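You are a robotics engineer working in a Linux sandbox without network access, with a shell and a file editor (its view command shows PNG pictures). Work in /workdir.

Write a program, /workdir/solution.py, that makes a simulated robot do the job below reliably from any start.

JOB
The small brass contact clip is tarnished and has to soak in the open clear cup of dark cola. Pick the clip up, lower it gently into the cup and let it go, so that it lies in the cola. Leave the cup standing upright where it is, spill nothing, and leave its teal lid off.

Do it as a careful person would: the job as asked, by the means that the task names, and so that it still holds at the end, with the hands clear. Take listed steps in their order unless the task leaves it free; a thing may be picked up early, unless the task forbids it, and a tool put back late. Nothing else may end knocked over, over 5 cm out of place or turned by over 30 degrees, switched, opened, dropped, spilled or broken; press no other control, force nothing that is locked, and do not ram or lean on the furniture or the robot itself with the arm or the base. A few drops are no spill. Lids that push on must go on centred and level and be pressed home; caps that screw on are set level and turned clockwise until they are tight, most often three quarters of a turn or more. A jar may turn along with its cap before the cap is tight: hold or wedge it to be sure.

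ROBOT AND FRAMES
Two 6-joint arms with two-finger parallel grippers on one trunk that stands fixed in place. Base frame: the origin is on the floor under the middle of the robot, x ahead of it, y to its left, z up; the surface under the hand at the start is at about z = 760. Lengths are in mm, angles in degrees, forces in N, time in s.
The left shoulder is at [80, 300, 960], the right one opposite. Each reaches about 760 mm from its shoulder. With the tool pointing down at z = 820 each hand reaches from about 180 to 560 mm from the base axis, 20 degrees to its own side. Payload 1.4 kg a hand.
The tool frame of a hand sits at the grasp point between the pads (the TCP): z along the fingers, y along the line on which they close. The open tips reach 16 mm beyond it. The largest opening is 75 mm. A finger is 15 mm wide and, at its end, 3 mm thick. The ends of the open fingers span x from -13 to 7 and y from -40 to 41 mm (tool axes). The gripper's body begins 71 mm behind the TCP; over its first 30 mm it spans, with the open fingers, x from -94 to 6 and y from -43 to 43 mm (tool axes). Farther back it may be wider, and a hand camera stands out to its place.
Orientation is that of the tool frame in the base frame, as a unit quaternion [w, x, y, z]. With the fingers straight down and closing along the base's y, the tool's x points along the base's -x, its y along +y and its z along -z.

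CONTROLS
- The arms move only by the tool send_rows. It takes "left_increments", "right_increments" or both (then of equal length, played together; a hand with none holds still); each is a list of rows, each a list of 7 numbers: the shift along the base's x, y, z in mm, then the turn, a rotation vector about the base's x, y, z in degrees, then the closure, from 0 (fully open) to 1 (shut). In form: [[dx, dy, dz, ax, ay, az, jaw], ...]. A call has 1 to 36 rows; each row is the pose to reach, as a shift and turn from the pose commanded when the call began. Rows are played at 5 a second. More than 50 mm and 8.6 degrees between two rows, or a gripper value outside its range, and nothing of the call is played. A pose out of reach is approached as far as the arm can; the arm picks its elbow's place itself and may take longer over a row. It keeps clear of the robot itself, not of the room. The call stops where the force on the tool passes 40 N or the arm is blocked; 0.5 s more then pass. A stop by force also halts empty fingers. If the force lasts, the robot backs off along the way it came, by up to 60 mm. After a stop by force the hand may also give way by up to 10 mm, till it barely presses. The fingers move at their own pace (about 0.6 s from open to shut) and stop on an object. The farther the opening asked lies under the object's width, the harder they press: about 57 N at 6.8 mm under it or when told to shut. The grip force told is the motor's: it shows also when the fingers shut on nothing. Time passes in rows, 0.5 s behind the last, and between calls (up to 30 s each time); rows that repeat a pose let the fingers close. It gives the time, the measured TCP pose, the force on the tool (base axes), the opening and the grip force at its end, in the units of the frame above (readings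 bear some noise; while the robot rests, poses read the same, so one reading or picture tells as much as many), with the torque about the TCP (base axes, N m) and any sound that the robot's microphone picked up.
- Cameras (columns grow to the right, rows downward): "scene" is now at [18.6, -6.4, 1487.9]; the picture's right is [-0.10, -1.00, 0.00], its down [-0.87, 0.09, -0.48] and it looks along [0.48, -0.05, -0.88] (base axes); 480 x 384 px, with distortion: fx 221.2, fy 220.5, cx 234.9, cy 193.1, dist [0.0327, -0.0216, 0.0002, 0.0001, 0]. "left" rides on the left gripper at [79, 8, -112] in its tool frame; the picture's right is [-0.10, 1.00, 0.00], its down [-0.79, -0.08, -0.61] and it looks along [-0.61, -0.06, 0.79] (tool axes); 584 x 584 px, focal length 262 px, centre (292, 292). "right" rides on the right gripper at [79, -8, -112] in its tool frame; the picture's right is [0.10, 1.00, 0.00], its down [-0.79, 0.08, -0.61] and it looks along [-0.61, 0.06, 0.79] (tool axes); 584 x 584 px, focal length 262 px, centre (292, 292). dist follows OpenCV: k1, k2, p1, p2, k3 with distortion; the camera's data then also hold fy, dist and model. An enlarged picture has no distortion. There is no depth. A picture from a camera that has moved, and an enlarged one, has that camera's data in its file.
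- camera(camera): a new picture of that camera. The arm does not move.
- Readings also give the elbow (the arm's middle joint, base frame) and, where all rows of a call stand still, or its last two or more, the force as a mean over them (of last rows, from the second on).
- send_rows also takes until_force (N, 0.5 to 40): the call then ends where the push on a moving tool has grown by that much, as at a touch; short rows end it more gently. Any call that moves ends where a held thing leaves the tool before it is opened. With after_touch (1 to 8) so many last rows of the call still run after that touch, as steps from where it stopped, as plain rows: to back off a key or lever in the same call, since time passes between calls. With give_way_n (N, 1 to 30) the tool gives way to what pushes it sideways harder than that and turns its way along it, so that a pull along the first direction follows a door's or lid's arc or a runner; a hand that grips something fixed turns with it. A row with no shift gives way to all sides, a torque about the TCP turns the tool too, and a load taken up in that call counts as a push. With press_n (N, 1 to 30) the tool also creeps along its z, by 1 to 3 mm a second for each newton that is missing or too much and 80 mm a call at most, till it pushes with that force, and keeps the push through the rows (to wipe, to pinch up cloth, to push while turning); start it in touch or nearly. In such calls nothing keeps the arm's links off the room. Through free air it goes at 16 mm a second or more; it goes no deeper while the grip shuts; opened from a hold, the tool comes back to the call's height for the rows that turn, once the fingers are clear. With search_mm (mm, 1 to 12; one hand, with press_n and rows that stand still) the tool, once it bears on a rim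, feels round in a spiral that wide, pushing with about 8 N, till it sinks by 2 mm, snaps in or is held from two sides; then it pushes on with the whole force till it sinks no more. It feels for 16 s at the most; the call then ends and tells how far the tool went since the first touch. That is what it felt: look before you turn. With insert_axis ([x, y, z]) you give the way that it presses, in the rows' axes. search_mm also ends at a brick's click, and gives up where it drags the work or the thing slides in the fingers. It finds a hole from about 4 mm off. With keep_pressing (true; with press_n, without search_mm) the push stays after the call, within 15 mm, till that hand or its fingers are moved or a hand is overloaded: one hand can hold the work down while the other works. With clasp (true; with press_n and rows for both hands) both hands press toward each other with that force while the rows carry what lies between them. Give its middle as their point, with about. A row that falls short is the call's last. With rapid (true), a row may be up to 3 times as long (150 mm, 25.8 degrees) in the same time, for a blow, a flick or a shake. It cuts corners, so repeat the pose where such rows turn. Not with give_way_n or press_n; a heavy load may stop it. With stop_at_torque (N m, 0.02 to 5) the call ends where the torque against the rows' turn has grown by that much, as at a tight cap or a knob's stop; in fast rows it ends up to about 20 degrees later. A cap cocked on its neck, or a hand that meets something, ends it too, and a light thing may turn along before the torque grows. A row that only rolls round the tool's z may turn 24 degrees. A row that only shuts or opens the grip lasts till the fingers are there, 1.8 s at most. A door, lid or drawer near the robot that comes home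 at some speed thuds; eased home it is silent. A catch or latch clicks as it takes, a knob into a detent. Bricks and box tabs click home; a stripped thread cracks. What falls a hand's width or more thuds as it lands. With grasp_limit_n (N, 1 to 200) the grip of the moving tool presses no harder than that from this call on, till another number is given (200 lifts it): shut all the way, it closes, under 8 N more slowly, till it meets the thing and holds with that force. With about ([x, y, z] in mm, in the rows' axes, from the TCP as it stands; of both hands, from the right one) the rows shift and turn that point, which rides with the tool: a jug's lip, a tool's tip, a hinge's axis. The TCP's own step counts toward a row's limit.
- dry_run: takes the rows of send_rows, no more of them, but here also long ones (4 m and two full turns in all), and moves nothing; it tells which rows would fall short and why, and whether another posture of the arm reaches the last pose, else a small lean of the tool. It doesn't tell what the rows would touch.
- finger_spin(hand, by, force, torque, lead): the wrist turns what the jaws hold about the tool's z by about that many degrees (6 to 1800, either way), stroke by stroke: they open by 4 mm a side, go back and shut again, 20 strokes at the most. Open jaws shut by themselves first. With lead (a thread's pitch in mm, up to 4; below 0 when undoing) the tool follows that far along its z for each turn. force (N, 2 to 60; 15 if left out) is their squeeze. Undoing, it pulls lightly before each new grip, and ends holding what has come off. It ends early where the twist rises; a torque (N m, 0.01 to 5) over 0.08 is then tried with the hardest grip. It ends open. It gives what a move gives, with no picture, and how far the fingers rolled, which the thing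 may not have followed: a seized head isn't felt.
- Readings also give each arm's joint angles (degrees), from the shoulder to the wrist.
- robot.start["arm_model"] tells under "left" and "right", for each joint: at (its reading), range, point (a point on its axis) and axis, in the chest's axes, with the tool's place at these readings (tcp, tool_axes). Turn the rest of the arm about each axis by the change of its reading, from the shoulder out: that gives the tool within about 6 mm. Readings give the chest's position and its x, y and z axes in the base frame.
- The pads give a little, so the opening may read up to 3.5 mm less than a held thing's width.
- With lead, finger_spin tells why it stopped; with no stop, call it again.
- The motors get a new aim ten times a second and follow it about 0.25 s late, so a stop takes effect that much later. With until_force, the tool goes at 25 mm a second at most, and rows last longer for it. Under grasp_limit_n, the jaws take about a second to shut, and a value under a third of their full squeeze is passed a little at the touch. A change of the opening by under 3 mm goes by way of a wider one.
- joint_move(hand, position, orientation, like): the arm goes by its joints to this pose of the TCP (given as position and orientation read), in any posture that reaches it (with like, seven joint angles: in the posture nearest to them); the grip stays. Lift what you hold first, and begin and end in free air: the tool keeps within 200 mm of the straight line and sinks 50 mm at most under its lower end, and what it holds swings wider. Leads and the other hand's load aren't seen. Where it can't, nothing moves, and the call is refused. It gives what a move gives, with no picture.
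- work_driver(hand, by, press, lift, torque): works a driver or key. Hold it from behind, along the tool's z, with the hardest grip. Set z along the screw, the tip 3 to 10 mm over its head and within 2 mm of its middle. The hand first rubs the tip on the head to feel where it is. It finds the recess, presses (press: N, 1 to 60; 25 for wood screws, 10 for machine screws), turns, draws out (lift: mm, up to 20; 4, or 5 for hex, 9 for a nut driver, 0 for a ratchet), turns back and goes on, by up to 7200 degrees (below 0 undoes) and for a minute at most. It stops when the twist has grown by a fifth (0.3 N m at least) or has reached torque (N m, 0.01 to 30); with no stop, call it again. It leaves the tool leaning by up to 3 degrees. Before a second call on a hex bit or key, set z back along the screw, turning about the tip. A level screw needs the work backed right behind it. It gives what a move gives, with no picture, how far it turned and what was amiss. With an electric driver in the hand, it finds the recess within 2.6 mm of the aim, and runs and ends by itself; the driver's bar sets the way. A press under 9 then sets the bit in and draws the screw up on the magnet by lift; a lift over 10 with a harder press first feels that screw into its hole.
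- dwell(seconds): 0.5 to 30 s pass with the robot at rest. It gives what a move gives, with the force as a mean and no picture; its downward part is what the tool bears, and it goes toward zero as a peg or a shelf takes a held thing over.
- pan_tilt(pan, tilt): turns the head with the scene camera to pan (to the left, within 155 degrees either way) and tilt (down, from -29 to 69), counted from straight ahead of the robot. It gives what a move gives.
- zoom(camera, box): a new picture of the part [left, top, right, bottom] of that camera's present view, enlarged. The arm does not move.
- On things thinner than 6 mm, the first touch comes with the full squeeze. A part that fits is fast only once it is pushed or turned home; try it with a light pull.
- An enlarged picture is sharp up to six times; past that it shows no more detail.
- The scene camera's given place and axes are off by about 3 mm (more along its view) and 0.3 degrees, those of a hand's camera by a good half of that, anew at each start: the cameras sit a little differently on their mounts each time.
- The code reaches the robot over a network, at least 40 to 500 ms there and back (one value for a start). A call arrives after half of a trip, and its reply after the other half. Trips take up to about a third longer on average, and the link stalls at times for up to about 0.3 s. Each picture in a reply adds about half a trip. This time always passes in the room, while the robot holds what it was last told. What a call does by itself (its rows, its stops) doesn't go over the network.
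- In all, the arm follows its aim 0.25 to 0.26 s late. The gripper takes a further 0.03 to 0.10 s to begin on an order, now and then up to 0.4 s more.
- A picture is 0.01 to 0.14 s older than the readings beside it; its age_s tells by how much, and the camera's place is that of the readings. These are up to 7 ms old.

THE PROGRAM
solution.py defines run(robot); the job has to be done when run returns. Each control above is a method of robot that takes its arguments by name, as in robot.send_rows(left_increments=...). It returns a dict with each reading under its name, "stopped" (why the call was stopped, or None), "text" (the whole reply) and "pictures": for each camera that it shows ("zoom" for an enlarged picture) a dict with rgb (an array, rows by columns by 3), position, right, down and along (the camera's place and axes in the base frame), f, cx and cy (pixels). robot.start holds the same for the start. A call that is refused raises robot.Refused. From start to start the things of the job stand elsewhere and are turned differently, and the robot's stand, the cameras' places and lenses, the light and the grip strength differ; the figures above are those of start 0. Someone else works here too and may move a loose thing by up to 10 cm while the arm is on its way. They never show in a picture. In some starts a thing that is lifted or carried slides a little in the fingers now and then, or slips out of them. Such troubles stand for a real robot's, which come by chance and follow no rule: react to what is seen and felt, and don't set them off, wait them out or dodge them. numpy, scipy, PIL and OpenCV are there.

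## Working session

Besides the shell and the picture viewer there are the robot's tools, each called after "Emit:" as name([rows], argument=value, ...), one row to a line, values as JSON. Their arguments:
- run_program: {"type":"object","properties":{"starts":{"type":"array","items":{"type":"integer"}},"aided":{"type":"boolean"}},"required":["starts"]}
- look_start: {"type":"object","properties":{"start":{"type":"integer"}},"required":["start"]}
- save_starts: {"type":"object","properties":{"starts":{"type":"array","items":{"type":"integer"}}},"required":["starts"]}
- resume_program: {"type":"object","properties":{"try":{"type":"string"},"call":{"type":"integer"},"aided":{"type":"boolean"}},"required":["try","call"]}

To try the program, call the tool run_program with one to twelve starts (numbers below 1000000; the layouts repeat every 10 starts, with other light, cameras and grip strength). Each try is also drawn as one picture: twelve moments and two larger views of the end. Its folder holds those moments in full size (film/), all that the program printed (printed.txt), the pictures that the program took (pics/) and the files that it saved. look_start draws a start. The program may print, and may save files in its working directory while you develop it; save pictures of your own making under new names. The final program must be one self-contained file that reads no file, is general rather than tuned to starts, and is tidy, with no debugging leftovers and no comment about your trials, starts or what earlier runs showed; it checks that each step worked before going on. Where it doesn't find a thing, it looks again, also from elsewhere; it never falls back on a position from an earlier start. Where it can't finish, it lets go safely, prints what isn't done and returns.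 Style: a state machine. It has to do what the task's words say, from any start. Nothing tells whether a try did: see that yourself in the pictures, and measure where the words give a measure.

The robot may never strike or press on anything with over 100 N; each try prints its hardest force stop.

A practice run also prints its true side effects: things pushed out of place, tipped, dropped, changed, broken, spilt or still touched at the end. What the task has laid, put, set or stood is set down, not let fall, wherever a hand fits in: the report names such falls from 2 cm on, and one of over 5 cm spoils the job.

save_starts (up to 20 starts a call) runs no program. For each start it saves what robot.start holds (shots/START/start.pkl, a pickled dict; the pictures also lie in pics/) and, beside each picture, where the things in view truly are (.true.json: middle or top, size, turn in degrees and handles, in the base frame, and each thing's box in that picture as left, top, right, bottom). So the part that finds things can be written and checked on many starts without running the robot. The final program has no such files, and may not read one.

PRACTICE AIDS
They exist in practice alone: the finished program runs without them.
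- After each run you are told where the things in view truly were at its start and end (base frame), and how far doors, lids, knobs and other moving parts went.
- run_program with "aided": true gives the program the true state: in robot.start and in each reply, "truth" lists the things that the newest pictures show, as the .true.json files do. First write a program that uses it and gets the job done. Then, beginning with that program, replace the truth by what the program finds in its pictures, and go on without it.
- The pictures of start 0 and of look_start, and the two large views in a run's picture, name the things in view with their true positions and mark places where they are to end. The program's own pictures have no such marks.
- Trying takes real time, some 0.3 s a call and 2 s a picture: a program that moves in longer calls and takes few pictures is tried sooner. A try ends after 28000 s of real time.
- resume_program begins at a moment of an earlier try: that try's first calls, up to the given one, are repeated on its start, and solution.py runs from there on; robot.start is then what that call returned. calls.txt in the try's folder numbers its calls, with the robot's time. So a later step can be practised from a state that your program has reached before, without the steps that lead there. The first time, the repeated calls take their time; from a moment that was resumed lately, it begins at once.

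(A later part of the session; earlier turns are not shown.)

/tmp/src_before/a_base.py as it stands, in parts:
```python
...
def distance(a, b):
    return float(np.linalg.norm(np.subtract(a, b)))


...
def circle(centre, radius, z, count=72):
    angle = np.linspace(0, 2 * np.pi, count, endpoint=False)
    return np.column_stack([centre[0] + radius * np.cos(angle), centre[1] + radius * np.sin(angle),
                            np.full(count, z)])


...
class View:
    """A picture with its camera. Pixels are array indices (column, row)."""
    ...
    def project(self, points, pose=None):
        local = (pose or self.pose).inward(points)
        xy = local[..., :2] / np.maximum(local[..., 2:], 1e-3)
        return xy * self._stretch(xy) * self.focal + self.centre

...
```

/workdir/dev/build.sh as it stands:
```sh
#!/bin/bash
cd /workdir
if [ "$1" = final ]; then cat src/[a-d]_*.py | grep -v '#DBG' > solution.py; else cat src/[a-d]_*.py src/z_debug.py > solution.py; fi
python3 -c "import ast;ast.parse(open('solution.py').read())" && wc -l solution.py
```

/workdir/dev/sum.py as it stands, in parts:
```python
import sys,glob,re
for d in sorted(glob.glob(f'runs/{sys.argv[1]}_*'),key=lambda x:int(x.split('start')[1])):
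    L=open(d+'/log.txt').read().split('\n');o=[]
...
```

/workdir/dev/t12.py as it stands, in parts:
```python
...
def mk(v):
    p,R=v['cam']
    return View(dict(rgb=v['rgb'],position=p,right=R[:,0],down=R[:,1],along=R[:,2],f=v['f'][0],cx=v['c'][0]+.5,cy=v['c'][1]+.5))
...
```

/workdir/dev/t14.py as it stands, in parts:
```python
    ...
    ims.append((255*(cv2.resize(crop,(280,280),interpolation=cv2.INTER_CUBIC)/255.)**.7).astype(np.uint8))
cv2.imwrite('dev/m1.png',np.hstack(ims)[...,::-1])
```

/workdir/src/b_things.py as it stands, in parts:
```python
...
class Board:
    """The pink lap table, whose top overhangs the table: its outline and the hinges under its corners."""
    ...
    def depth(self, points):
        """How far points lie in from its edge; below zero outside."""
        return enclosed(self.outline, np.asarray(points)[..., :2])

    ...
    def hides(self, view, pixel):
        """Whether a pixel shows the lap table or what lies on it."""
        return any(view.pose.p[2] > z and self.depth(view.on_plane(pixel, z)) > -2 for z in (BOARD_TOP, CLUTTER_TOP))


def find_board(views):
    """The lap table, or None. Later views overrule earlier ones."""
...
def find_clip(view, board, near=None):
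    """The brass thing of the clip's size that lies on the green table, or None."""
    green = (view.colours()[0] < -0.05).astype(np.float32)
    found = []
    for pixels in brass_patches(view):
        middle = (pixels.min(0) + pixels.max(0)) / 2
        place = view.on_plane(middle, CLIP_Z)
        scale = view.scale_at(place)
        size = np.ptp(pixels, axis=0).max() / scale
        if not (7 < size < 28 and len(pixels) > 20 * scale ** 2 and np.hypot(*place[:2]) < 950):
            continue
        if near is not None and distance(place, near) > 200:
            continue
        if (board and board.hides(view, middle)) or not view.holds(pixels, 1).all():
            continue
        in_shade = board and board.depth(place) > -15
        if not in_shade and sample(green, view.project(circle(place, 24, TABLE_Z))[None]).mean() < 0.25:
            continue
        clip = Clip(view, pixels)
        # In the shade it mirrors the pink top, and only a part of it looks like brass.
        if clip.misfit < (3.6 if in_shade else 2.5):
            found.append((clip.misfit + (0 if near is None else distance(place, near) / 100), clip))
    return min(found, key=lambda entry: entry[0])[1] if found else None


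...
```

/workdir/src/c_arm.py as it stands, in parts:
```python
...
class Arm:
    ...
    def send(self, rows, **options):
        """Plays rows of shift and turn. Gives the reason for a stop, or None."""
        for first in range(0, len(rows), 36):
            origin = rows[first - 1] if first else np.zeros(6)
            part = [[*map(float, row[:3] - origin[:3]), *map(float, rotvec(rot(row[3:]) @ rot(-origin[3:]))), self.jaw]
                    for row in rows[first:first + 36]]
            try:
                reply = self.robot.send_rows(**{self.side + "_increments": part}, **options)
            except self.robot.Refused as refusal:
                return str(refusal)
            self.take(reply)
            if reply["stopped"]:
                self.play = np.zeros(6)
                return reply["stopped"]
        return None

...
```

```bash
cd /workdir; f(){ sed 's/ w [0-9.]* F/ F/; s/shift \(\[[^]]*\]\) \[[^]]*\]/sh \1/; s/  */ /g' | cut -c1-110; }; cat runs/031_start373/log.txt | f | head -24; echo; cat runs/031_start357/log.txt | f | grep -v "^ move.*\(88[0-9]\|9[0-9][0-9]\)\.[0-9 ]*\] err" | head -120
```

```text
pushed to depth 14
== close_in [22. 20.] None
 move t 72.8 tip [582.5 185.3 817.8] err [-0. 0. 1.9] 0.3 F [-0.1 0.5 2.2] 
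 look 11 83 sh [-1. -6. 2.4] tip [584.3 186.9 819.7]
 clip [603.9 129. ] 220 fit 0.8 moved 60.3
== close_in [22. 25.] None
== rake None None
 rakeplan (9, array([478.5, 68.1]), -35) depth 9.7
 move t 76.1 tip [584.3 186.9 885.4] err [ -2.9 2.4 -13.9] 1.5 F [ 7.7 -1.5 0.5] 
 jaw 75.0 -> 75.0 G 0.2 
 move t 81.1 tip [611.8 156.4 911.3] err [ 1.7 -2.2 9.2] 1.4 F [-7.4 -1. -0.2] 
 look 12 63 sh [-6.9 -5.6 3.5] tip [607. 155. 921.5]
 move t 83.6 tip [613.7 153.3 845.5] err [ 4.4 -1.4 4. ] 1.2 F [-5.6 -1.2 2.7] 
 look 13 30 sh [-8.5 -5.9 7.4] tip [615.4 152.1 852.4]
 move t 89.8 tip [613.7 153.3 800.5] err [-0.9 0.6 -0.8] 0.6 F [-4.5 -1.1 2.9] 
 look 14 31 sh [-8.8 -5.2 8. ] tip [612.1 155.3 799.4]
 clip [609.6 72.6] 256 fit 2.8 moved 56.6
== approach None None
== rake None None
 rakeplan None depth 53.8
== give_up None None
 move t 95.2 tip [612.1 155.3 920.4] err [ 1.7 -0.8 -1. ] 0.7 F [-1.1 -0.1 -2.6] 
 move t 99.8 tip [392.3 299.7 882.9] err [ 2.6 -1.7 4.6] 0.5 F [4.3 1. 1.4] 

pushed to depth 22
== close_in [26. 20.] None
 move t 86.9 tip [547.6 164.2 817.3] err [-0.6 1.1 -4.9] 0.7 F [ 2.2 -0.6 0.9] 
 look 11 92 sh [-1.7 1.9 -7.2] tip [546.3 164.9 810.4]
 clip [571.1 104.2] 312 fit 1.6 moved 64.3
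== close_in [26. 20.] None
== rake None None
 rakeplan (8, array([460.6, 58.9]), -34) depth 11.4
 jaw 75.0 -> 75.0 G 0.0 
 look 12 46 sh [ 4.9 -9.2 -16.1] tip [585.8 123.3 896.3]
 move t 103.4 tip [581.3 129.9 845.5] err [ 1.4 -2. 1. ] 0.2 F [ 0.4 -1.6 1.6] 
 look 13 28 sh [ 15. -12.6 -13. ] tip [592.9 125.8 848.8]
 move t 111.3 tip [581.3 129.9 800.5] err [-2.1 -0.6 0.1] 0.2 F [-2.8 -1. 2.8] 
 look 14 43 sh [ 13.8 -12.3 -12.4] tip [577.9 130.9 800.2]
== search None None
 look 15 36 sh [ 13.8 -13.1 -15.2] tip [578.1 130.9 917.4]
 spot cup True [357.2 63. ]
 spot clip None
== peek None None
 look 16 84 sh [ -0.5 0.5 -14.2] tip [518.6 154.7 884.3]
 move t 136.7 tip [535.2 141. 810. ] err [ 2.3 -0.4 1.3] 0.4 F [1.4 0.4 2.4] 
 look 17 88 sh [ 1.5 0.3 -14.8] tip [538.8 140.9 810.2]
 look 18 67 sh [ -0.6 -6.1 -15.6] tip [582.2 183.9 883.4]
 move t 143.9 tip [585.3 189.9 810. ] err [1.5 1.4 4. ] 0.2 F [-0.8 0.1 1.8] 
 look 19 118 sh [ -0.5 -5.9 -14.3] tip [586.4 192.1 814.9]
== choose_arm None None
== approach None None
== rake None None
 rakeplan (3, array([536.7, 40.3]), 33) depth 36.1
 jaw 75.0 -> 75.0 G 0.2 
 look 20 59 sh [ 5.2 -1.6 -18. ] tip [552.3 106.5 908.7]
 move t 161.1 tip [546.6 97.9 845.5] err [-0.7 -1.4 -0.4] 0.2 F [ 0.5 -0.5 1. ] 
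 look 21 44 sh [ 15.8 -9.9 -14.5] tip [556.2 89.9 847.7]
 move t 168.9 tip [546.6 97.9 800.5] err [-0.4 -0.9 -1.1] 0.6 F [-3.9 -0.2 2.5] 
 look 22 34 sh [ 15.1 -9.6 -13.6] tip [545.1 98.6 799.5]
 clip [532.2 67.4] 228 fit 3.4 moved 25.9
== approach None None
== rake None None
 rakeplan (7, array([436.9, 38.7]), -37) depth 10.5
 jaw 75.0 -> 75.0 G 0.1 
 look 23 66 sh [ 5.1 -4.6 -14.2] tip [532.9 101.4 909.2]
 move t 187.2 tip [544.5 92.7 845.5] err [ 0.3 0.2 -0.6] 0.5 F [-5. -0.9 4. ] 
 look 24 37 sh [ 14.1 -11.4 -13.1] tip [554.2 87.1 845.2]
 move t 195.0 tip [544.5 92.7 800.5] err [-0.2 -1.2 3.1] 0.5 F [-4.1 -1. 1.3] 
 look 25 40 sh [ 13.7 -11.4 -12.6] tip [543.6 92.9 803.1]
 clip [554.5 52.9] 284 fit 1.8 moved 26.6
== approach None None
== rake None None
 rakeplan (3, array([538.3, 41.2]), 33) depth 36.5
 jaw 75.0 -> 75.0 G 0.0 
 look 26 64 sh [ 6.2 -3.2 -17.1] tip [537.2 110.2 906.2]
 move t 209.5 tip [547.8 99.1 845.5] err [ 2.1 -0.9 1.8] 0.4 F [ 0.6 -0.2 2. ] 
 look 27 40 sh [ 15.3 -9.6 -14.4] tip [558.6 93.3 849.2]
 move t 217.4 tip [547.8 99.1 800.5] err [-0.4 0. -1. ] 0.4 F [-3.3 -0.5 2.9] 
 look 28 37 sh [ 14.9 -9.4 -13.5] tip [546.8 100.3 799.3]
 clip [553.1 50.8] 36 fit 0.9 moved 2.5
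 move t 225.2 tip [582.3 47. 797.5] err [-0.2 -2.2 2.9] 0.4 F [-3.8 0.3 2.6] 
 look 29 False sh [ 14.9 -9.4 -13.5] tip [582. 45.8 799.4]
 move t 231.5 tip [560.2 30.6 797.5] err [4.1 1. 3.5] 1.0 F [ 4.1 0.2 -2.6] 
 move t 233.5 tip [558.1 57.8 801.1] err [-2.3 -2.5 -0.7] 0.7 F [ 3.8 -1.6 -3.1] 
 look 30 False sh [ 14.9 -9.4 -13.5] tip [555.5 56.7 799.3]
 clip [540.1 44.6] 220 fit 0.5 moved 6.3
 move t 240.5 tip [532.2 80.3 799.3] err [-0.1 -1.2 0.4] 0.3 F [ 2.4 -1.4 -2.5] 
== approach None None
== rake None None
 rakeplan (3, array([523.2, 33.9]), 28) depth 32.2
 jaw 75.0 -> 75.0 G 0.0 
 look 31 64 sh [ 5.9 -3.5 -15.6] tip [525.7 98.3 906.6]
 move t 254.0 tip [537.9 88.4 845.5] err [ 2.2 -0.2 2.1] 0.4 F [-0.3 -0.3 1.9] 
 look 32 43 sh [ 15. -9.9 -14.2] tip [549.5 83.4 848.2]
 move t 261.8 tip [537.9 88.4 800.5] err [-1.5 -1. -0.2] 0.4 F [-3.4 0.3 2.8] 
 look 33 37 sh [ 14.8 -9.9 -13.5] tip [536.2 89. 800.1]
 clip [540.6 45.2] 236 fit 0.8 moved 0.8
 move t 268.7 tip [567.4 43. 797.5] err [ 0.1 -2.5 2.5] 0.7 F [-4. 0.8 2.8] 
 look 34 False sh [ 14.8 -9.9 -13.5] tip [567.2 41.6 799.1]
 move t 275.0 tip [544.4 27.9 797.5] err [4. 0.1 3.2] 0.9 F [ 3.6 0.4 -3.1] 
 move t 277.0 tip [544. 54.5 800.7] err [-2.6 -2.1 -1. ] 0.9 F [ 3.4 -1. -2.9] 
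 look 35 False sh [ 14.8 -9.9 -13.5] tip [540.9 53.6 798.9]
 clip [526.7 38.9] 32 fit 0.6 moved 5.3
 move t 284.0 tip [522.8 71.8 798.9] err [ 1.9 -1.8 0.6] 0.5 F [ 3.3 -1.1 -3.2] 
== approach None None
== rake None None
 rakeplan None depth 26.7
== give_up None None
```

```bash
cd /workdir; f(){ sed 's/ w [0-9.]* F/ F/; s/shift \(\[[^]]*\]\) \[[^]]*\]/sh \1/; s/  */ /g' | cut -c1-110; }; sed -n '/== rake/,/== choose/p' runs/031_start347/log.txt | f
```

```text
== rake None None
 rakeplan (9, array([446.4, 44.9]), -40) depth 13.1
 move t 96.4 tip [561.1 154.5 887.3] err [-2.2 -1.1 -3.8] 0.2 F [-0.4 1.1 -3.8] 
 jaw 75.0 -> 74.9 G 0.0 
 move t 103.1 tip [582.2 127.9 911.2] err [ 1.8 0.3 -1.3] 0.4 F [-4.9 -0.1 -0.3] 
 look 16 51 sh [ 8.5 -3.4 -12.8] tip [586.4 124.5 908.7]
 move t 106.0 tip [584.1 124.8 845.5] err [0. 0.5 2.2] 0.5 F [ 0.1 -0.4 1.7] 
 look 17 29 sh [ 20.8 -8.5 -11.6] tip [596.4 121.8 848.5]
 move t 112.8 tip [584.1 124.8 800.5] err [-2.2 -1.5 0.1] 0.6 F [-3.9 0.1 1.9] 
 look 18 42 sh [ 20.1 -8.7 -12. ] tip [581.1 124.6 799.7]
 clip [575.9 98.4] 280 fit 2.5 moved 1.1
 move t 118.6 tip [610.8 81.6 797.5] err [ 1.4 -2.2 2.6] 1.0 F [-4.7 0.9 3.5] 
 look 19 False sh [ 20.1 -8.7 -12. ] tip [612. 80.3 799.6]
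 move t 123.8 tip [610.8 81.6 797.5] err [ 3.2 -1.1 3.6] 0.4 F [-2.3 -0.2 0.2] 
 look 20 False sh [ 20.1 -8.7 -12. ] tip [613.9 81.8 800.5]
 move t 129.2 tip [610.8 81.6 797.5] err [ 2.7 -1.3 3.2] 0.8 F [ 3.9 -0.3 -2.1] 
 look 21 False sh [ 20.1 -8.7 -12. ] tip [613.2 81.4 800.2]
 move t 134.7 tip [586.8 66.8 797.5] err [5.4 3. 3.3] 1.8 F [ 5. -0.1 -2.6] 
 move t 136.5 tip [568.3 56. 797.5] err [4.7 2.8 2.7] 1.5 F [ 5.7 2.1 -2.5] 
 move t 138.4 tip [549.1 45.9 797.5] err [ 2.1 -0.4 1.9] 0.5 F [1.3 1.8 0.7] 
 move t 140.2 tip [529.3 36.6 797.5] err [ 0.2 -2.4 1.4] 0.7 F [1.8 1.6 0.5] 
 move t 142.0 tip [508.7 28.3 797.5] err [1.9 0.5 1.1] 0.8 F [2.1 0.8 0.6] 
 move t 143.9 tip [487.4 21.1 797.5] err [4.7 0.8 0.7] 1.1 F [5.1 0.5 0.7] 
 move t 145.8 tip [465.2 15.4 797.5] err [ 0.8 -1. 0.2] 0.1 F [5. 3.6 4.1] 
 move t 147.7 tip [473.1 40.4 797.7] err [-17.1 -10.6 -0.4] 3.4 F [-2.2 -3.3 2.7] 
== search None None
 move t 150.0 tip [456. 29.8 920.5] err [ -8.8 9.3 -15.5] 5.9 F [ 1.3 -0.7 -1.7] 
 look 22 68 sh [ 14.3 -7.9 -11.7] tip [441.8 40.9 904.8]
== choose_arm None None
```

```bash
cd /workdir; dev/build.sh final; awk 'length>120{print FILENAME": "FNR}' solution.py; grep -n -i "dbg\|debug\|open(\|pickle\|truth\|TODO\|trial\|earlier run\|start [0-9]" solution.py; python3 -m pyflakes solution.py 2>&1 | head; python3 - <<'E'
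import ast,re,collections
s=open('solution.py').read(); t=ast.parse(s)
words=collections.Counter(re.findall(r'[A-Za-z_]\w*',s))
names=[n.name for n in ast.walk(t) if isinstance(n,(ast.FunctionDef,ast.ClassDef))]+[x.id for n in t.body if isinstance(n,ast.Assign) for x in ast.walk(n.targets[0]) if isinstance(x,ast.Name)]
print('unused:',[n for n in names if words[n]<2])
print('triple blanks:',len(re.findall(r'\n\n\n\n',s)))
E
grep -n "^ *# " solution.py | grep -v -- "----" | cut -c1-150; cp solution.py dev/final_v2.py; md5sum solution.py
```

```text
1229 solution.py
python3.13: No module named pyflakes
unused: ['__mul__']
triple blanks: 0
368:        # It stands upright unless it clearly fits better lying on a side.
411:        # In the shade it mirrors the pink top, and only a part of it looks like brass.
800:        # A flat view hardly tells how far off the clip lies, and in the shade its reflection makes it seem nearer.
1068:        # The hand on its side sees little of the table, so it first looks with its fingers nodded down.
1134:        # A hold on the clip's narrow top alone will do only when fuller holds have failed.
1168:            # Deeper in, the fingers hide too much of the cup.
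b827905071aee17450c2155dd1469d61  solution.py
```

Emit:
run_program(starts=[500,501,502,503,504,505,506,507,508,509])

```text
start 500: the program ran to its end; ended at 47 s after 41 calls; force stops 0; side effects: none; picture: runs/032_start500/film.png
truly, at the start (base frame, mm): brass contact clip middle [599.0, 216.0, 765.0], turned 88.0 degrees; drinking cup middle [398.0, 121.0, 804.0], turned -64.0 degrees; triple socket middle [595.0, -177.0, 808.0], turned -17.0 degrees; socket lead middle [672.0, -286.0, 811.0]; cup lid middle [262.0, -78.0, 767.0], turned -45.0 degrees; socket lead middle [689.0, -255.0, 814.0]; switch module middle [705.0, -336.0, 811.0], turned -14.0 degrees; switch plate middle [730.0, -343.0, 803.0], turned -14.0 degrees; socket module middle [728.0, -198.0, 805.0], turned -40.0 degrees; twin socket module middle [743.0, -346.0, 812.0], turned -14.0 degrees; insulating tape roll middle [722.0, 77.0, 821.0], turned -5.0 degrees; wire offcut middle [782.0, -250.0, 798.0]; insulating tape roll middle [722.0, 77.0, 804.0], turned -45.0 degrees; lap table middle [778.0, -141.0, 778.0], turned -45.0 degrees; nipper pliers middle [828.0, -249.0, 809.0], turned -33.0 degrees; silver-side wire tail middle [769.0, -70.0, 823.0]
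truly, at the end (base frame, mm): drinking cup middle [398.0, 121.0, 804.0], turned -64.0 degrees; triple socket middle [595.0, -177.0, 808.0], turned -17.0 degrees; socket lead middle [672.0, -286.0, 811.0]; cup lid middle [262.0, -78.0, 767.0], turned -45.0 degrees; socket lead middle [689.0, -255.0, 814.0]; switch module middle [705.0, -336.0, 811.0], turned -14.0 degrees; jumper wire middle [717.0, -366.0, 824.0]; jumper wire middle [729.0, -350.0, 825.0]; switch plate middle [730.0, -343.0, 803.0], turned -14.0 degrees; socket module middle [728.0, -198.0, 805.0], turned -40.0 degrees; twin socket module middle [743.0, -346.0, 812.0], turned -14.0 degrees; insulating tape roll middle [722.0, 77.0, 821.0], turned -5.0 degrees; insulating tape roll middle [722.0, 77.0, 804.0], turned -45.0 degrees; wire offcut middle [782.0, -250.0, 798.0]; lap table middle [778.0, -141.0, 778.0], turned -45.0 degrees; nipper pliers middle [828.0, -249.0, 809.0], turned -33.0 degrees
Done: the clip was let go in the cola and the cup stands where it stood.

start 501: the program ran to its end; ended at 58 s after 53 calls; force stops 0; side effects: none; picture: runs/032_start501/film.png
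truly, at the start (base frame, mm): drinking cup middle [357.0, 37.0, 804.0], turned -94.0 degrees; triple socket middle [595.0, -177.0, 808.0], turned -17.0 degrees; cup lid middle [262.0, -78.0, 767.0], turned -45.0 degrees; socket lead middle [672.0, -286.0, 811.0]; socket lead middle [689.0, -255.0, 814.0]; switch module middle [705.0, -336.0, 811.0], turned -14.0 degrees; switch plate middle [730.0, -343.0, 803.0], turned -14.0 degrees; socket module middle [728.0, -198.0, 805.0], turned -40.0 degrees; twin socket module middle [743.0, -346.0, 812.0], turned -14.0 degrees; wire offcut middle [782.0, -250.0, 798.0]; insulating tape roll middle [722.0, 77.0, 821.0], turned -5.0 degrees; insulating tape roll middle [722.0, 77.0, 804.0], turned -45.0 degrees; lap table middle [778.0, -141.0, 778.0], turned -45.0 degrees; nipper pliers middle [828.0, -249.0, 809.0], turned -33.0 degrees; silver-side wire tail middle [769.0, -70.0, 823.0]
truly, at the end (base frame, mm): drinking cup middle [357.0, 37.0, 804.0], turned -94.0 degrees; triple socket middle [595.0, -177.0, 808.0], turned -17.0 degrees; cup lid middle [262.0, -78.0, 767.0], turned -45.0 degrees; socket lead middle [672.0, -286.0, 811.0]; socket lead middle [689.0, -255.0, 814.0]; short screw middle [691.0, -220.0, 798.0], turned -135.0 degrees; switch module middle [705.0, -336.0, 811.0], turned -14.0 degrees; long screw middle [712.0, -221.0, 798.0], turned -51.0 degrees; jumper wire middle [717.0, -366.0, 824.0]; silver terminal screw middle [712.0, -191.0, 814.0], turned to -0.0 degrees (shut 0.0, open 720.0); jumper wire middle [729.0, -350.0, 825.0]; switch plate middle [730.0, -343.0, 803.0], turned -14.0 degrees; socket module middle [728.0, -198.0, 805.0], turned -40.0 degrees; twin socket module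 middle [743.0, -346.0, 812.0], turned -14.0 degrees; brass terminal screw middle [737.0, -213.0, 814.0], turned to -0.0 degrees (shut 0.0, open 720.0); wire offcut middle [782.0, -250.0, 798.0]
truly, parts that move: folding leg turns from 0 (shut) to 100 (open) degrees: 0 at the start, 0 to 0 on the way, 0 at the end; silver terminal screw turns from 0 (shut) to 720 (open) degrees: -0 at the start, -0 to -0 on the way, -0 at the end; brass terminal screw turns from 0 (shut) to 720 (open) degrees: -0 at the start, -0 to -0 on the way, -0 at the end
Done: the clip was let go in the cola and the cup stands where it stood.

start 502: the program ran to its end; ended at 63 s after 41 calls; force stops 0; side effects: none; picture: runs/032_start502/film.png
truly, at the start (base frame, mm): brass contact clip middle [453.0, 190.0, 765.0], turned 102.0 degrees; drinking cup middle [386.0, 98.0, 804.0], turned -164.0 degrees; triple socket middle [630.0, -142.0, 808.0], turned -17.0 degrees; cup lid middle [297.0, -42.0, 767.0], turned -45.0 degrees; socket lead middle [707.0, -251.0, 811.0]; socket lead middle [725.0, -220.0, 814.0]; switch module middle [740.0, -301.0, 811.0], turned -14.0 degrees; long screw middle [747.0, -186.0, 798.0], turned -51.0 degrees; switch plate middle [765.0, -307.0, 803.0], turned -14.0 degrees; twin socket module middle [778.0, -311.0, 812.0], turned -14.0 degrees; socket module middle [763.0, -163.0, 805.0], turned -40.0 degrees; insulating tape roll middle [757.0, 112.0, 821.0], turned -5.0 degrees; insulating tape roll middle [757.0, 112.0, 804.0], turned -45.0 degrees; wire offcut middle [817.0, -215.0, 798.0]
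truly, at the end (base frame, mm): drinking cup middle [386.0, 98.0, 804.0], turned -164.0 degrees; triple socket middle [630.0, -142.0, 808.0], turned -17.0 degrees; cup lid middle [297.0, -42.0, 767.0], turned -45.0 degrees; socket lead middle [707.0, -251.0, 811.0]; socket lead middle [725.0, -220.0, 814.0]; switch module middle [740.0, -301.0, 811.0], turned -14.0 degrees; switch plate middle [765.0, -307.0, 803.0], turned -14.0 degrees; twin socket module middle [778.0, -311.0, 812.0], turned -14.0 degrees; socket module middle [763.0, -163.0, 805.0], turned -40.0 degrees; insulating tape roll middle [757.0, 112.0, 821.0], turned -5.0 degrees; insulating tape roll middle [757.0, 112.0, 804.0], turned -45.0 degrees; wire offcut middle [817.0, -215.0, 798.0]; wire scrap middle [789.0, -477.0, 762.0]
Done: the clip was let go in the cola and the cup stands where it stood.

start 503: the program ran to its end; ended at 64 s after 43 calls; force stops 0; side effects: none; picture: runs/032_start503/film.png
truly, at the start (base frame, mm): brass contact clip middle [488.0, 219.0, 765.0], turned 109.0 degrees; drinking cup middle [421.0, 69.0, 804.0], turned -156.0 degrees; triple socket middle [595.0, -177.0, 808.0], turned -17.0 degrees; cup lid middle [262.0, -78.0, 767.0], turned -45.0 degrees; socket lead middle [672.0, -286.0, 811.0]; socket lead middle [689.0, -255.0, 814.0]; switch module middle [705.0, -336.0, 811.0], turned -14.0 degrees; long screw middle [712.0, -221.0, 798.0], turned -51.0 degrees; jumper wire middle [717.0, -366.0, 824.0]; switch plate middle [730.0, -343.0, 803.0], turned -14.0 degrees; socket module middle [728.0, -198.0, 805.0], turned -40.0 degrees; twin socket module middle [743.0, -346.0, 812.0], turned -14.0 degrees; wire offcut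 middle [782.0, -250.0, 798.0]; insulating tape roll middle [722.0, 77.0, 821.0], turned -5.0 degrees; insulating tape roll middle [722.0, 77.0, 804.0], turned -45.0 degrees; lap table middle [778.0, -141.0, 778.0], turned -45.0 degrees
truly, at the end (base frame, mm): drinking cup middle [421.0, 69.0, 804.0], turned -156.0 degrees; triple socket middle [595.0, -177.0, 808.0], turned -17.0 degrees; cup lid middle [262.0, -78.0, 767.0], turned -45.0 degrees; socket lead middle [672.0, -286.0, 811.0]; socket lead middle [689.0, -255.0, 814.0]; switch module middle [705.0, -336.0, 811.0], turned -14.0 degrees; jumper wire middle [717.0, -366.0, 824.0]; switch plate middle [730.0, -343.0, 803.0], turned -14.0 degrees; socket module middle [728.0, -198.0, 805.0], turned -40.0 degrees; twin socket module middle [743.0, -346.0, 812.0], turned -14.0 degrees; wire offcut middle [782.0, -250.0, 798.0]; insulating tape roll middle [722.0, 77.0, 821.0], turned -5.0 degrees; insulating tape roll middle [722.0, 77.0, 804.0], turned -45.0 degrees; lap table middle [778.0, -141.0, 778.0], turned -45.0 degrees; nipper pliers middle [828.0, -249.0, 809.0], turned -33.0 degrees; wire scrap middle [754.0, -513.0, 762.0]
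Done: the clip was let go in the cola and the cup stands where it stood.

start 504: the program ran to its end; ended at 43 s after 41 calls; force stops 0; side effects: none; picture: runs/032_start504/film.png
truly, at the start (base frame, mm): brass contact clip middle [660.0, 284.0, 765.0], turned -74.0 degrees; drinking cup middle [450.0, 174.0, 804.0], turned -2.0 degrees; cup lid middle [332.0, -7.0, 767.0], turned -45.0 degrees; triple socket middle [665.0, -106.0, 808.0], turned -17.0 degrees; socket lead middle [743.0, -215.0, 811.0]; switch module middle [776.0, -266.0, 811.0], turned -14.0 degrees; socket lead middle [760.0, -184.0, 814.0]; jumper wire middle [788.0, -295.0, 824.0]; jumper wire middle [799.0, -280.0, 825.0]; switch plate middle [800.0, -272.0, 803.0], turned -14.0 degrees; long screw middle [782.0, -151.0, 798.0], turned -51.0 degrees; twin socket module middle [813.0, -275.0, 812.0], turned -14.0 degrees; insulating tape roll middle [793.0, 147.0, 821.0], turned -5.0 degrees; insulating tape roll middle [792.0, 148.0, 804.0], turned -45.0 degrees; socket module middle [798.0, -127.0, 805.0], turned -40.0 degrees
truly, at the end (base frame, mm): drinking cup middle [450.0, 174.0, 804.0], turned -2.0 degrees; cup lid middle [332.0, -7.0, 767.0], turned -45.0 degrees; triple socket middle [665.0, -106.0, 808.0], turned -17.0 degrees; socket lead middle [743.0, -215.0, 811.0]; switch module middle [776.0, -266.0, 811.0], turned -14.0 degrees; socket lead middle [760.0, -184.0, 814.0]; jumper wire middle [788.0, -295.0, 824.0]; jumper wire middle [799.0, -280.0, 825.0]; switch plate middle [800.0, -272.0, 803.0], turned -14.0 degrees; twin socket module middle [813.0, -275.0, 812.0], turned -14.0 degrees; insulating tape roll middle [793.0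, 147.0, 821.0], turned -5.0 degrees; insulating tape roll middle [792.0, 148.0, 804.0], turned -45.0 degrees; socket module middle [798.0, -127.0, 805.0], turned -40.0 degrees
Done: the clip was let go in the cola and the cup stands where it stood.

start 505: the program ran to its end; ended at 64 s after 41 calls; force stops 0; side effects: none; picture: runs/032_start505/film.png
truly, at the start (base frame, mm): brass contact clip middle [606.0, 270.0, 765.0], turned -53.0 degrees; drinking cup middle [418.0, 142.0, 804.0], turned -103.0 degrees; triple socket middle [595.0, -177.0, 808.0], turned -17.0 degrees; cup lid middle [262.0, -78.0, 767.0], turned -45.0 degrees; socket lead middle [672.0, -286.0, 811.0]; socket lead middle [689.0, -255.0, 814.0]; switch module middle [705.0, -336.0, 811.0], turned -14.0 degrees; switch plate middle [730.0, -343.0, 803.0], turned -14.0 degrees; socket module middle [728.0, -198.0, 805.0], turned -40.0 degrees; twin socket module middle [743.0, -346.0, 812.0], turned -14.0 degrees; insulating tape roll middle [722.0, 77.0, 821.0], turned -5.0 degrees; wire offcut middle [782.0, -250.0, 798.0]; insulating tape roll middle [722.0, 77.0, 804.0], turned -45.0 degrees; lap table middle [778.0, -141.0, 778.0], turned -45.0 degrees; nipper pliers middle [828.0, -249.0, 809.0], turned -33.0 degrees; silver-side wire tail middle [769.0, -70.0, 823.0]
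truly, at the end (base frame, mm): drinking cup middle [418.0, 142.0, 804.0], turned -103.0 degrees; triple socket middle [595.0, -177.0, 808.0], turned -17.0 degrees; cup lid middle [262.0, -78.0, 767.0], turned -45.0 degrees; socket lead middle [672.0, -286.0, 811.0]; socket lead middle [689.0, -255.0, 814.0]; switch module middle [705.0, -336.0, 811.0], turned -14.0 degrees; jumper wire middle [717.0, -366.0, 824.0]; jumper wire middle [729.0, -350.0, 825.0]; switch plate middle [730.0, -343.0, 803.0], turned -14.0 degrees; socket module middle [728.0, -198.0, 805.0], turned -40.0 degrees; twin socket module middle [743.0, -346.0, 812.0], turned -14.0 degrees; wire offcut middle [782.0, -250.0, 798.0]; insulating tape roll middle [722.0, 77.0, 821.0], turned -5.0 degrees; insulating tape roll middle [722.0, 77.0, 804.0], turned -45.0 degrees; lap table middle [778.0, -141.0, 778.0], turned -45.0 degrees; nipper pliers middle [828.0, -249.0, 809.0], turned -33.0 degrees
Done: the clip was let go in the cola and the cup stands where it stood.

start 506: the program ran to its end; ended at 51 s after 43 calls; force stops 0; side effects: none; picture: runs/032_start506/film.png
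truly, at the start (base frame, mm): brass contact clip middle [601.0, 178.0, 765.0], turned 18.0 degrees; drinking cup middle [495.0, -4.0, 804.0], turned -64.0 degrees; cup lid middle [403.0, -78.0, 767.0], turned -45.0 degrees; triple socket middle [736.0, -177.0, 808.0], turned -17.0 degrees; socket lead middle [813.0, -286.0, 811.0]; socket lead middle [831.0, -255.0, 814.0]
truly, at the end (base frame, mm): drinking cup middle [495.0, -4.0, 804.0], turned -64.0 degrees; cup lid middle [403.0, -78.0, 767.0], turned -45.0 degrees; triple socket middle [736.0, -177.0, 808.0], turned -17.0 degrees; socket lead middle [813.0, -286.0, 811.0]; socket lead middle [831.0, -255.0, 814.0]
Done: the clip was let go in the cola and the cup stands where it stood.

start 507: the program ran to its end; ended at 56 s after 49 calls; force stops 0; side effects: none; picture: runs/032_start507/film.png
truly, at the start (base frame, mm): drinking cup middle [359.0, 62.0, 804.0], turned 24.0 degrees; triple socket middle [595.0, -177.0, 808.0], turned -17.0 degrees; cup lid middle [262.0, -78.0, 767.0], turned -45.0 degrees; socket lead middle [672.0, -286.0, 811.0]; socket lead middle [689.0, -255.0, 814.0]; switch module middle [705.0, -336.0, 811.0], turned -14.0 degrees; switch plate middle [730.0, -343.0, 803.0], turned -14.0 degrees; socket module middle [728.0, -198.0, 805.0], turned -40.0 degrees; twin socket module middle [743.0, -346.0, 812.0], turned -14.0 degrees; wire offcut middle [782.0, -250.0, 798.0]; insulating tape roll middle [722.0, 77.0, 821.0], turned -5.0 degrees; insulating tape roll middle [722.0, 77.0, 804.0], turned -45.0 degrees; lap table middle [778.0, -141.0, 778.0], turned -45.0 degrees; nipper pliers middle [828.0, -249.0, 809.0], turned -33.0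 degrees; silver-side wire tail middle [769.0, -70.0, 823.0]
truly, at the end (base frame, mm): drinking cup middle [359.0, 62.0, 804.0], turned 24.0 degrees; triple socket middle [595.0, -177.0, 808.0], turned -17.0 degrees; cup lid middle [262.0, -78.0, 767.0], turned -45.0 degrees; socket lead middle [672.0, -286.0, 811.0]; socket lead middle [689.0, -255.0, 814.0]; short screw middle [691.0, -220.0, 798.0], turned -135.0 degrees; switch module middle [705.0, -336.0, 811.0], turned -14.0 degrees; long screw middle [712.0, -221.0, 798.0], turned -51.0 degrees; jumper wire middle [717.0, -366.0, 824.0]; silver terminal screw middle [712.0, -191.0, 814.0], turned to -0.0 degrees (shut 0.0, open 720.0); jumper wire middle [729.0, -350.0, 825.0]; switch plate middle [730.0, -343.0, 803.0], turned -14.0 degrees; socket module middle [728.0, -198.0, 805.0], turned -40.0 degrees; twin socket module middle [743.0, -346.0, 812.0], turned -14.0 degrees; brass terminal screw middle [737.0, -213.0, 814.0], turned to -0.0 degrees (shut 0.0, open 720.0); insulating tape roll middle [722.0, 77.0, 821.0], turned -5.0 degrees
truly, parts that move: silver terminal screw turns from 0 (shut) to 720 (open) degrees: -0 at the start, -0 to -0 on the way, -0 at the end; brass terminal screw turns from 0 (shut) to 720 (open) degrees: -0 at the start, -0 to -0 on the way, -0 at the end
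Done: the clip was let go in the cola and the cup stands where it stood.

start 508: the program ran to its end; ended at 48 s after 43 calls; force stops 0; side effects: none; picture: runs/032_start508/film.png
truly, at the start (base frame, mm): drinking cup middle [542.0, 74.0, 804.0], turned 58.0 degrees; cup lid middle [403.0, -78.0, 767.0], turned -45.0 degrees; triple socket middle [736.0, -177.0, 808.0], turned -17.0 degrees; socket lead middle [813.0, -286.0, 811.0]; socket lead middle [831.0, -255.0, 814.0]
truly, at the end (base frame, mm): drinking cup middle [542.0, 74.0, 804.0], turned 59.0 degrees; cup lid middle [403.0, -78.0, 767.0], turned -45.0 degrees; triple socket middle [736.0, -177.0, 808.0], turned -17.0 degrees; socket lead middle [813.0, -286.0, 811.0]; socket lead middle [831.0, -255.0, 814.0]
truly, parts that move: folding leg turns from 0 (shut) to 100 (open) degrees: 0 at the start, 0 to 0 on the way, 0 at the end
Done: the clip was let go in the cola and the cup stands where it stood.

start 509: the program ran to its end; ended at 49 s after 41 calls; force stops 0; side effects: none; picture: runs/032_start509/film.png
truly, at the start (base frame, mm): drinking cup middle [407.0, 64.0, 804.0], turned -66.0 degrees; triple socket middle [595.0, -177.0, 808.0], turned -17.0 degrees; socket lead middle [672.0, -286.0, 811.0]; cup lid middle [262.0, -78.0, 767.0], turned -45.0 degrees; socket lead middle [689.0, -255.0, 814.0]; switch module middle [705.0, -336.0, 811.0], turned -14.0 degrees; long screw middle [712.0, -221.0, 798.0], turned -51.0 degrees; switch plate middle [730.0, -343.0, 803.0], turned -14.0 degrees; socket module middle [728.0, -198.0, 805.0], turned -40.0 degrees; twin socket module middle [743.0, -346.0, 812.0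], turned -14.0 degrees; wire offcut middle [782.0, -250.0, 798.0]; insulating tape roll middle [722.0, 77.0, 821.0], turned -5.0 degrees; insulating tape roll middle [722.0, 77.0, 804.0], turned -45.0 degrees; lap table middle [778.0, -141.0, 778.0], turned -45.0 degrees; nipper pliers middle [828.0, -249.0, 809.0], turned -33.0 degrees; silver-side wire tail middle [769.0, -70.0, 823.0]
truly, at the end (base frame, mm): drinking cup middle [407.0, 64.0, 804.0], turned -66.0 degrees; triple socket middle [595.0, -177.0, 808.0], turned -17.0 degrees; socket lead middle [672.0, -286.0, 811.0]; cup lid middle [262.0, -78.0, 767.0], turned -45.0 degrees; socket lead middle [689.0, -255.0, 814.0]; switch module middle [705.0, -336.0, 811.0], turned -14.0 degrees; switch plate middle [730.0, -343.0, 803.0], turned -14.0 degrees; socket module middle [728.0, -198.0, 805.0], turned -40.0 degrees; twin socket module middle [743.0, -346.0, 812.0], turned -14.0 degrees; wire offcut middle [782.0, -250.0, 798.0]; insulating tape roll middle [722.0, 77.0, 821.0], turned -5.0 degrees; insulating tape roll middle [722.0, 77.0, 804.0], turned -45.0 degrees; lap table middle [778.0, -141.0, 778.0], turned -45.0 degrees; nipper pliers middle [828.0, -249.0, 809.0], turned -33.0 degrees; wire scrap middle [754.0, -513.0, 762.0]; silver-side wire tail middle [769.0, -70.0, 823.0]
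truly, parts that move: folding leg turns from 0 (shut) to 100 (open) degrees: 0 at the start, 0 to 0 on the way, 0 at the end
Done: the clip was let go in the cola and the cup stands where it stood.
```

```bash
cd /workdir; cat > dev/endcheck.py <<'E'
import sys,glob,cv2,numpy as np
rows=[[],[],[]]
for d in sorted(glob.glob(f'runs/{sys.argv[1]}_*')):
    H=sorted(glob.glob(d+'/pics/*_left.png')); Z=sorted(glob.glob(d+'/pics/*_zoom.png'))
    ims=[cv2.imread(f) for f in H]
    # the last picture with the fingers still shut is the one before the last send_rows that precedes the last picture
    calls=[l.split() for l in open(d+'/calls.txt')]
    last=int(H[-1].split('/')[-1][:3]); sends=[int(c[0]) for c in calls if c[-1]=='send_rows' and int(c[0])<last]
    before=[f for f in H if int(f.split('/')[-1][:3])<=sends[-1]][-1]
    for r,f in enumerate((before,H[-1])):
        im=cv2.imread(f)[165:355,195:385][::-1,::-1]; im=(255*(cv2.resize(im,(170,170),interpolation=cv2.INTER_AREA)/255.)**.7).astype(np.uint8)
        if r==0: cv2.putText(im,d[-3:],(3,14),0,.5,(0,255,255))
        rows[r].append(im)
    z=cv2.imread(Z[-1]); h,w=z.shape[:2]; rows[2].append(cv2.resize(z[h//2-170:h//2+130,w//2-150:w//2+150],(170,170),interpolation=cv2.INTER_AREA))
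cv2.imwrite('dev/m1.png',np.vstack([np.hstack(r) for r in rows]))
E
python3 dev/endcheck.py 032
```

```text
(no output)
```

View /workdir/dev/m1.png

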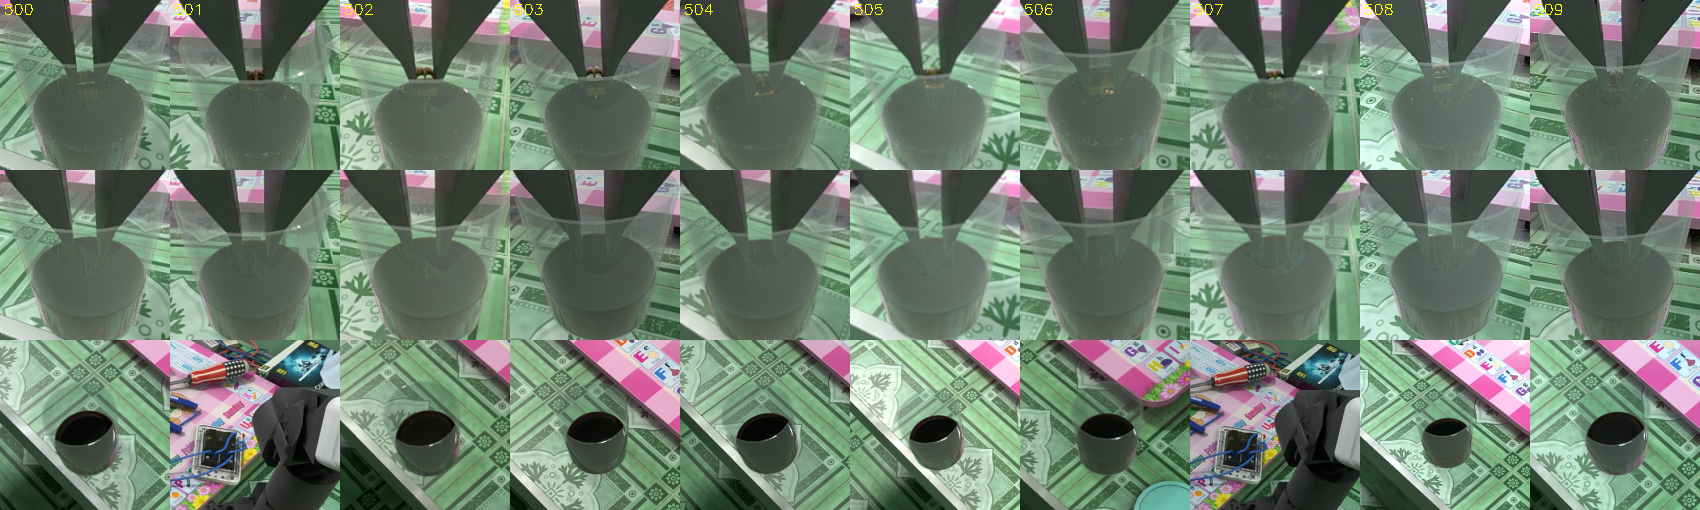

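```bash
cd /workdir; cat > dev/t16.py <<'E'
import json,glob,sys,numpy as np
exec(''.join(open(f'src/{n}').read() for n in ('a_base.py','b_things.py')))
from multiprocessing import Pool
def load(f):
    j=json.load(open(f[:-3]+'json')); j['rgb']=cv2.imread(f)[...,::-1]; return View(j)
def one(d):
    try:
        S=sorted(glob.glob(d+'/pics/*_scene.png')); Z=sorted(glob.glob(d+'/pics/*_zoom.png'))
        B=find_board([load(S[1])]+[load(z) for z in Z[:3]])
        n=int(S[-1].split('/')[-1][:3]); out=[]
        if len(S)<3 or 'Done' not in open(d+'/printed.txt').read(): return None
        for z in Z:
            k=int(z.split('/')[-1][:3])-n
            if k>0:
                w=load(z); c=find_clip(w,B)
                if c: out.append((d[5:],k,c.place[:2].round(),round(c.misfit,2),round(float(B.depth(c.place))),w.project(c.place).round(),z))
        return out
    except Exception as e: return None
if __name__=='__main__':
    R=[r for r in Pool(8).map(one,sorted(glob.glob('runs/0[123]*'))) if r is not None]; print(len(R),'final checks'); ims=[]
    for r in sum(R,[]):
        print(*r[:6]); im=cv2.imread(r[6]); x,y=r[5].astype(int); cv2.circle(im,(x,y),22,(0,255,255),1); im=cv2.copyMakeBorder(im,120,120,120,120,0); ims.append(im[y:y+240,x:x+240])
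    if ims: cv2.imwrite('dev/m1.png',np.hstack(ims[-6:]))
E
python3 dev/t16.py
```

```text
106 final checks
022_start321 3 [ 801. -440.] 2.31 -3 [318.  23.]
028_start361 3 [ 804. -432.] 1.74 -1 [312.  23.]
029_start392 3 [ 535. -125.] 1.76 10 [123. 145.]
031_start370 2 [ 454. -119.] 1.27 6 [348. 203.]
032_start501 3 [ 796. -435.] 2.4 -1 [318.  19.]
032_start507 3 [ 800. -430.] 2.33 -2 [312.  24.]
```

View /workdir/dev/m1.png

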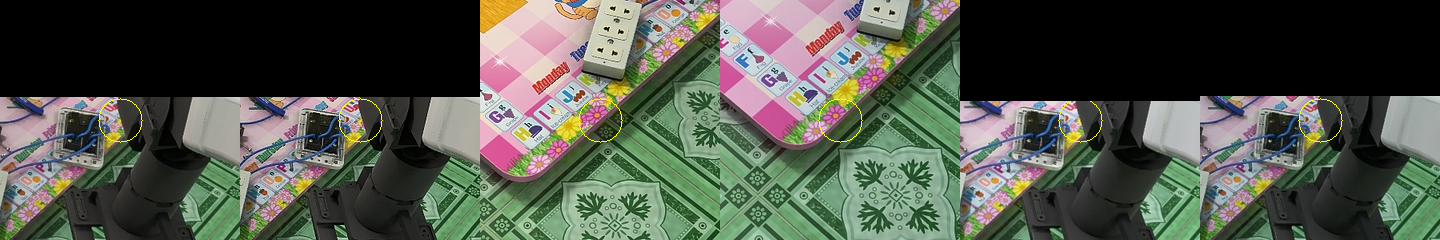

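```bash
cd /workdir; cp src/b_things.py /tmp/b_old.py; sed -i 's/self.depth(view.on_plane(pixel, z)) > -2 for/self.depth(view.on_plane(pixel, z)) > -7 for/; s/np.hypot(\*place\[:2\]) < 950/np.hypot(*place[:2]) < 870/' src/b_things.py; diff /tmp/b_old.py src/b_things.py | grep '^>' ; python3 dev/t16.py; cat > dev/t17.py <<'E'
exec(open('dev/t12.py').read().split("if __name__")[0])
from multiprocessing import Pool
G=dict(globals()); exec(open('/tmp/b_old.py').read(),G)
def one(d):
    try: D=pickle.load(open(d+'/views.pkl','rb')); B=Board(D['board']); BO=G['Board'](D['board'])
    except Exception: return []
    out=[]
    for i,v in enumerate(D['views']):
        w=mk(v); b=G['find_clip'](w,BO)
        if b is None: continue
        a=find_clip(w,B)
        out.append((d[5:],i,b.place[:2].round(),round(float(B.depth(b.place))),v.get('clip') is not None and v['clip'][:2].round(),round(v['w'])) if a is None or distance(a.place,b.place)>1 else None)
    return out
if __name__=='__main__':
    R=sum(Pool(8).map(one,sorted(glob.glob('runs/0[123]*'))),[]); print(len(R),'finds; lost:')
    for r in R:
        if r: print(*r)
E
timeout 500 python3 dev/t17.py | head -30
```

```text
>         return any(view.pose.p[2] > z and self.depth(view.on_plane(pixel, z)) > -7 for z in (BOARD_TOP, CLUTTER_TOP))
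>         if not (7 < size < 28 and len(pixels) > 20 * scale ** 2 and np.hypot(*place[:2]) < 870):
106 final checks
1498 finds; lost:
015_start208 7 [679.  32.] 37 [592. 195.] 11
018_start300 6 [571.  58.] 39 [670. 264.] 11
018_start303 6 [520.  23.] 33 [488. 224.] 11
024_start344 22 [841. 289.] -35 [740. 316.] 11
027_start100 6 [562.  62.] 33 [603. 218.] 11
028_start360 5 [568.  55.] 37 [602. 213.] 11
```

```bash
cd /workdir; dev/build.sh final; diff dev/final_v2.py solution.py | grep -c '^>'; awk 'length>120' solution.py | wc -l; cp solution.py dev/final_v3.py; md5sum solution.py
```

```text
1229 solution.py
2
0
4207053be04d51bc06e42559bf761fe1  solution.py
```

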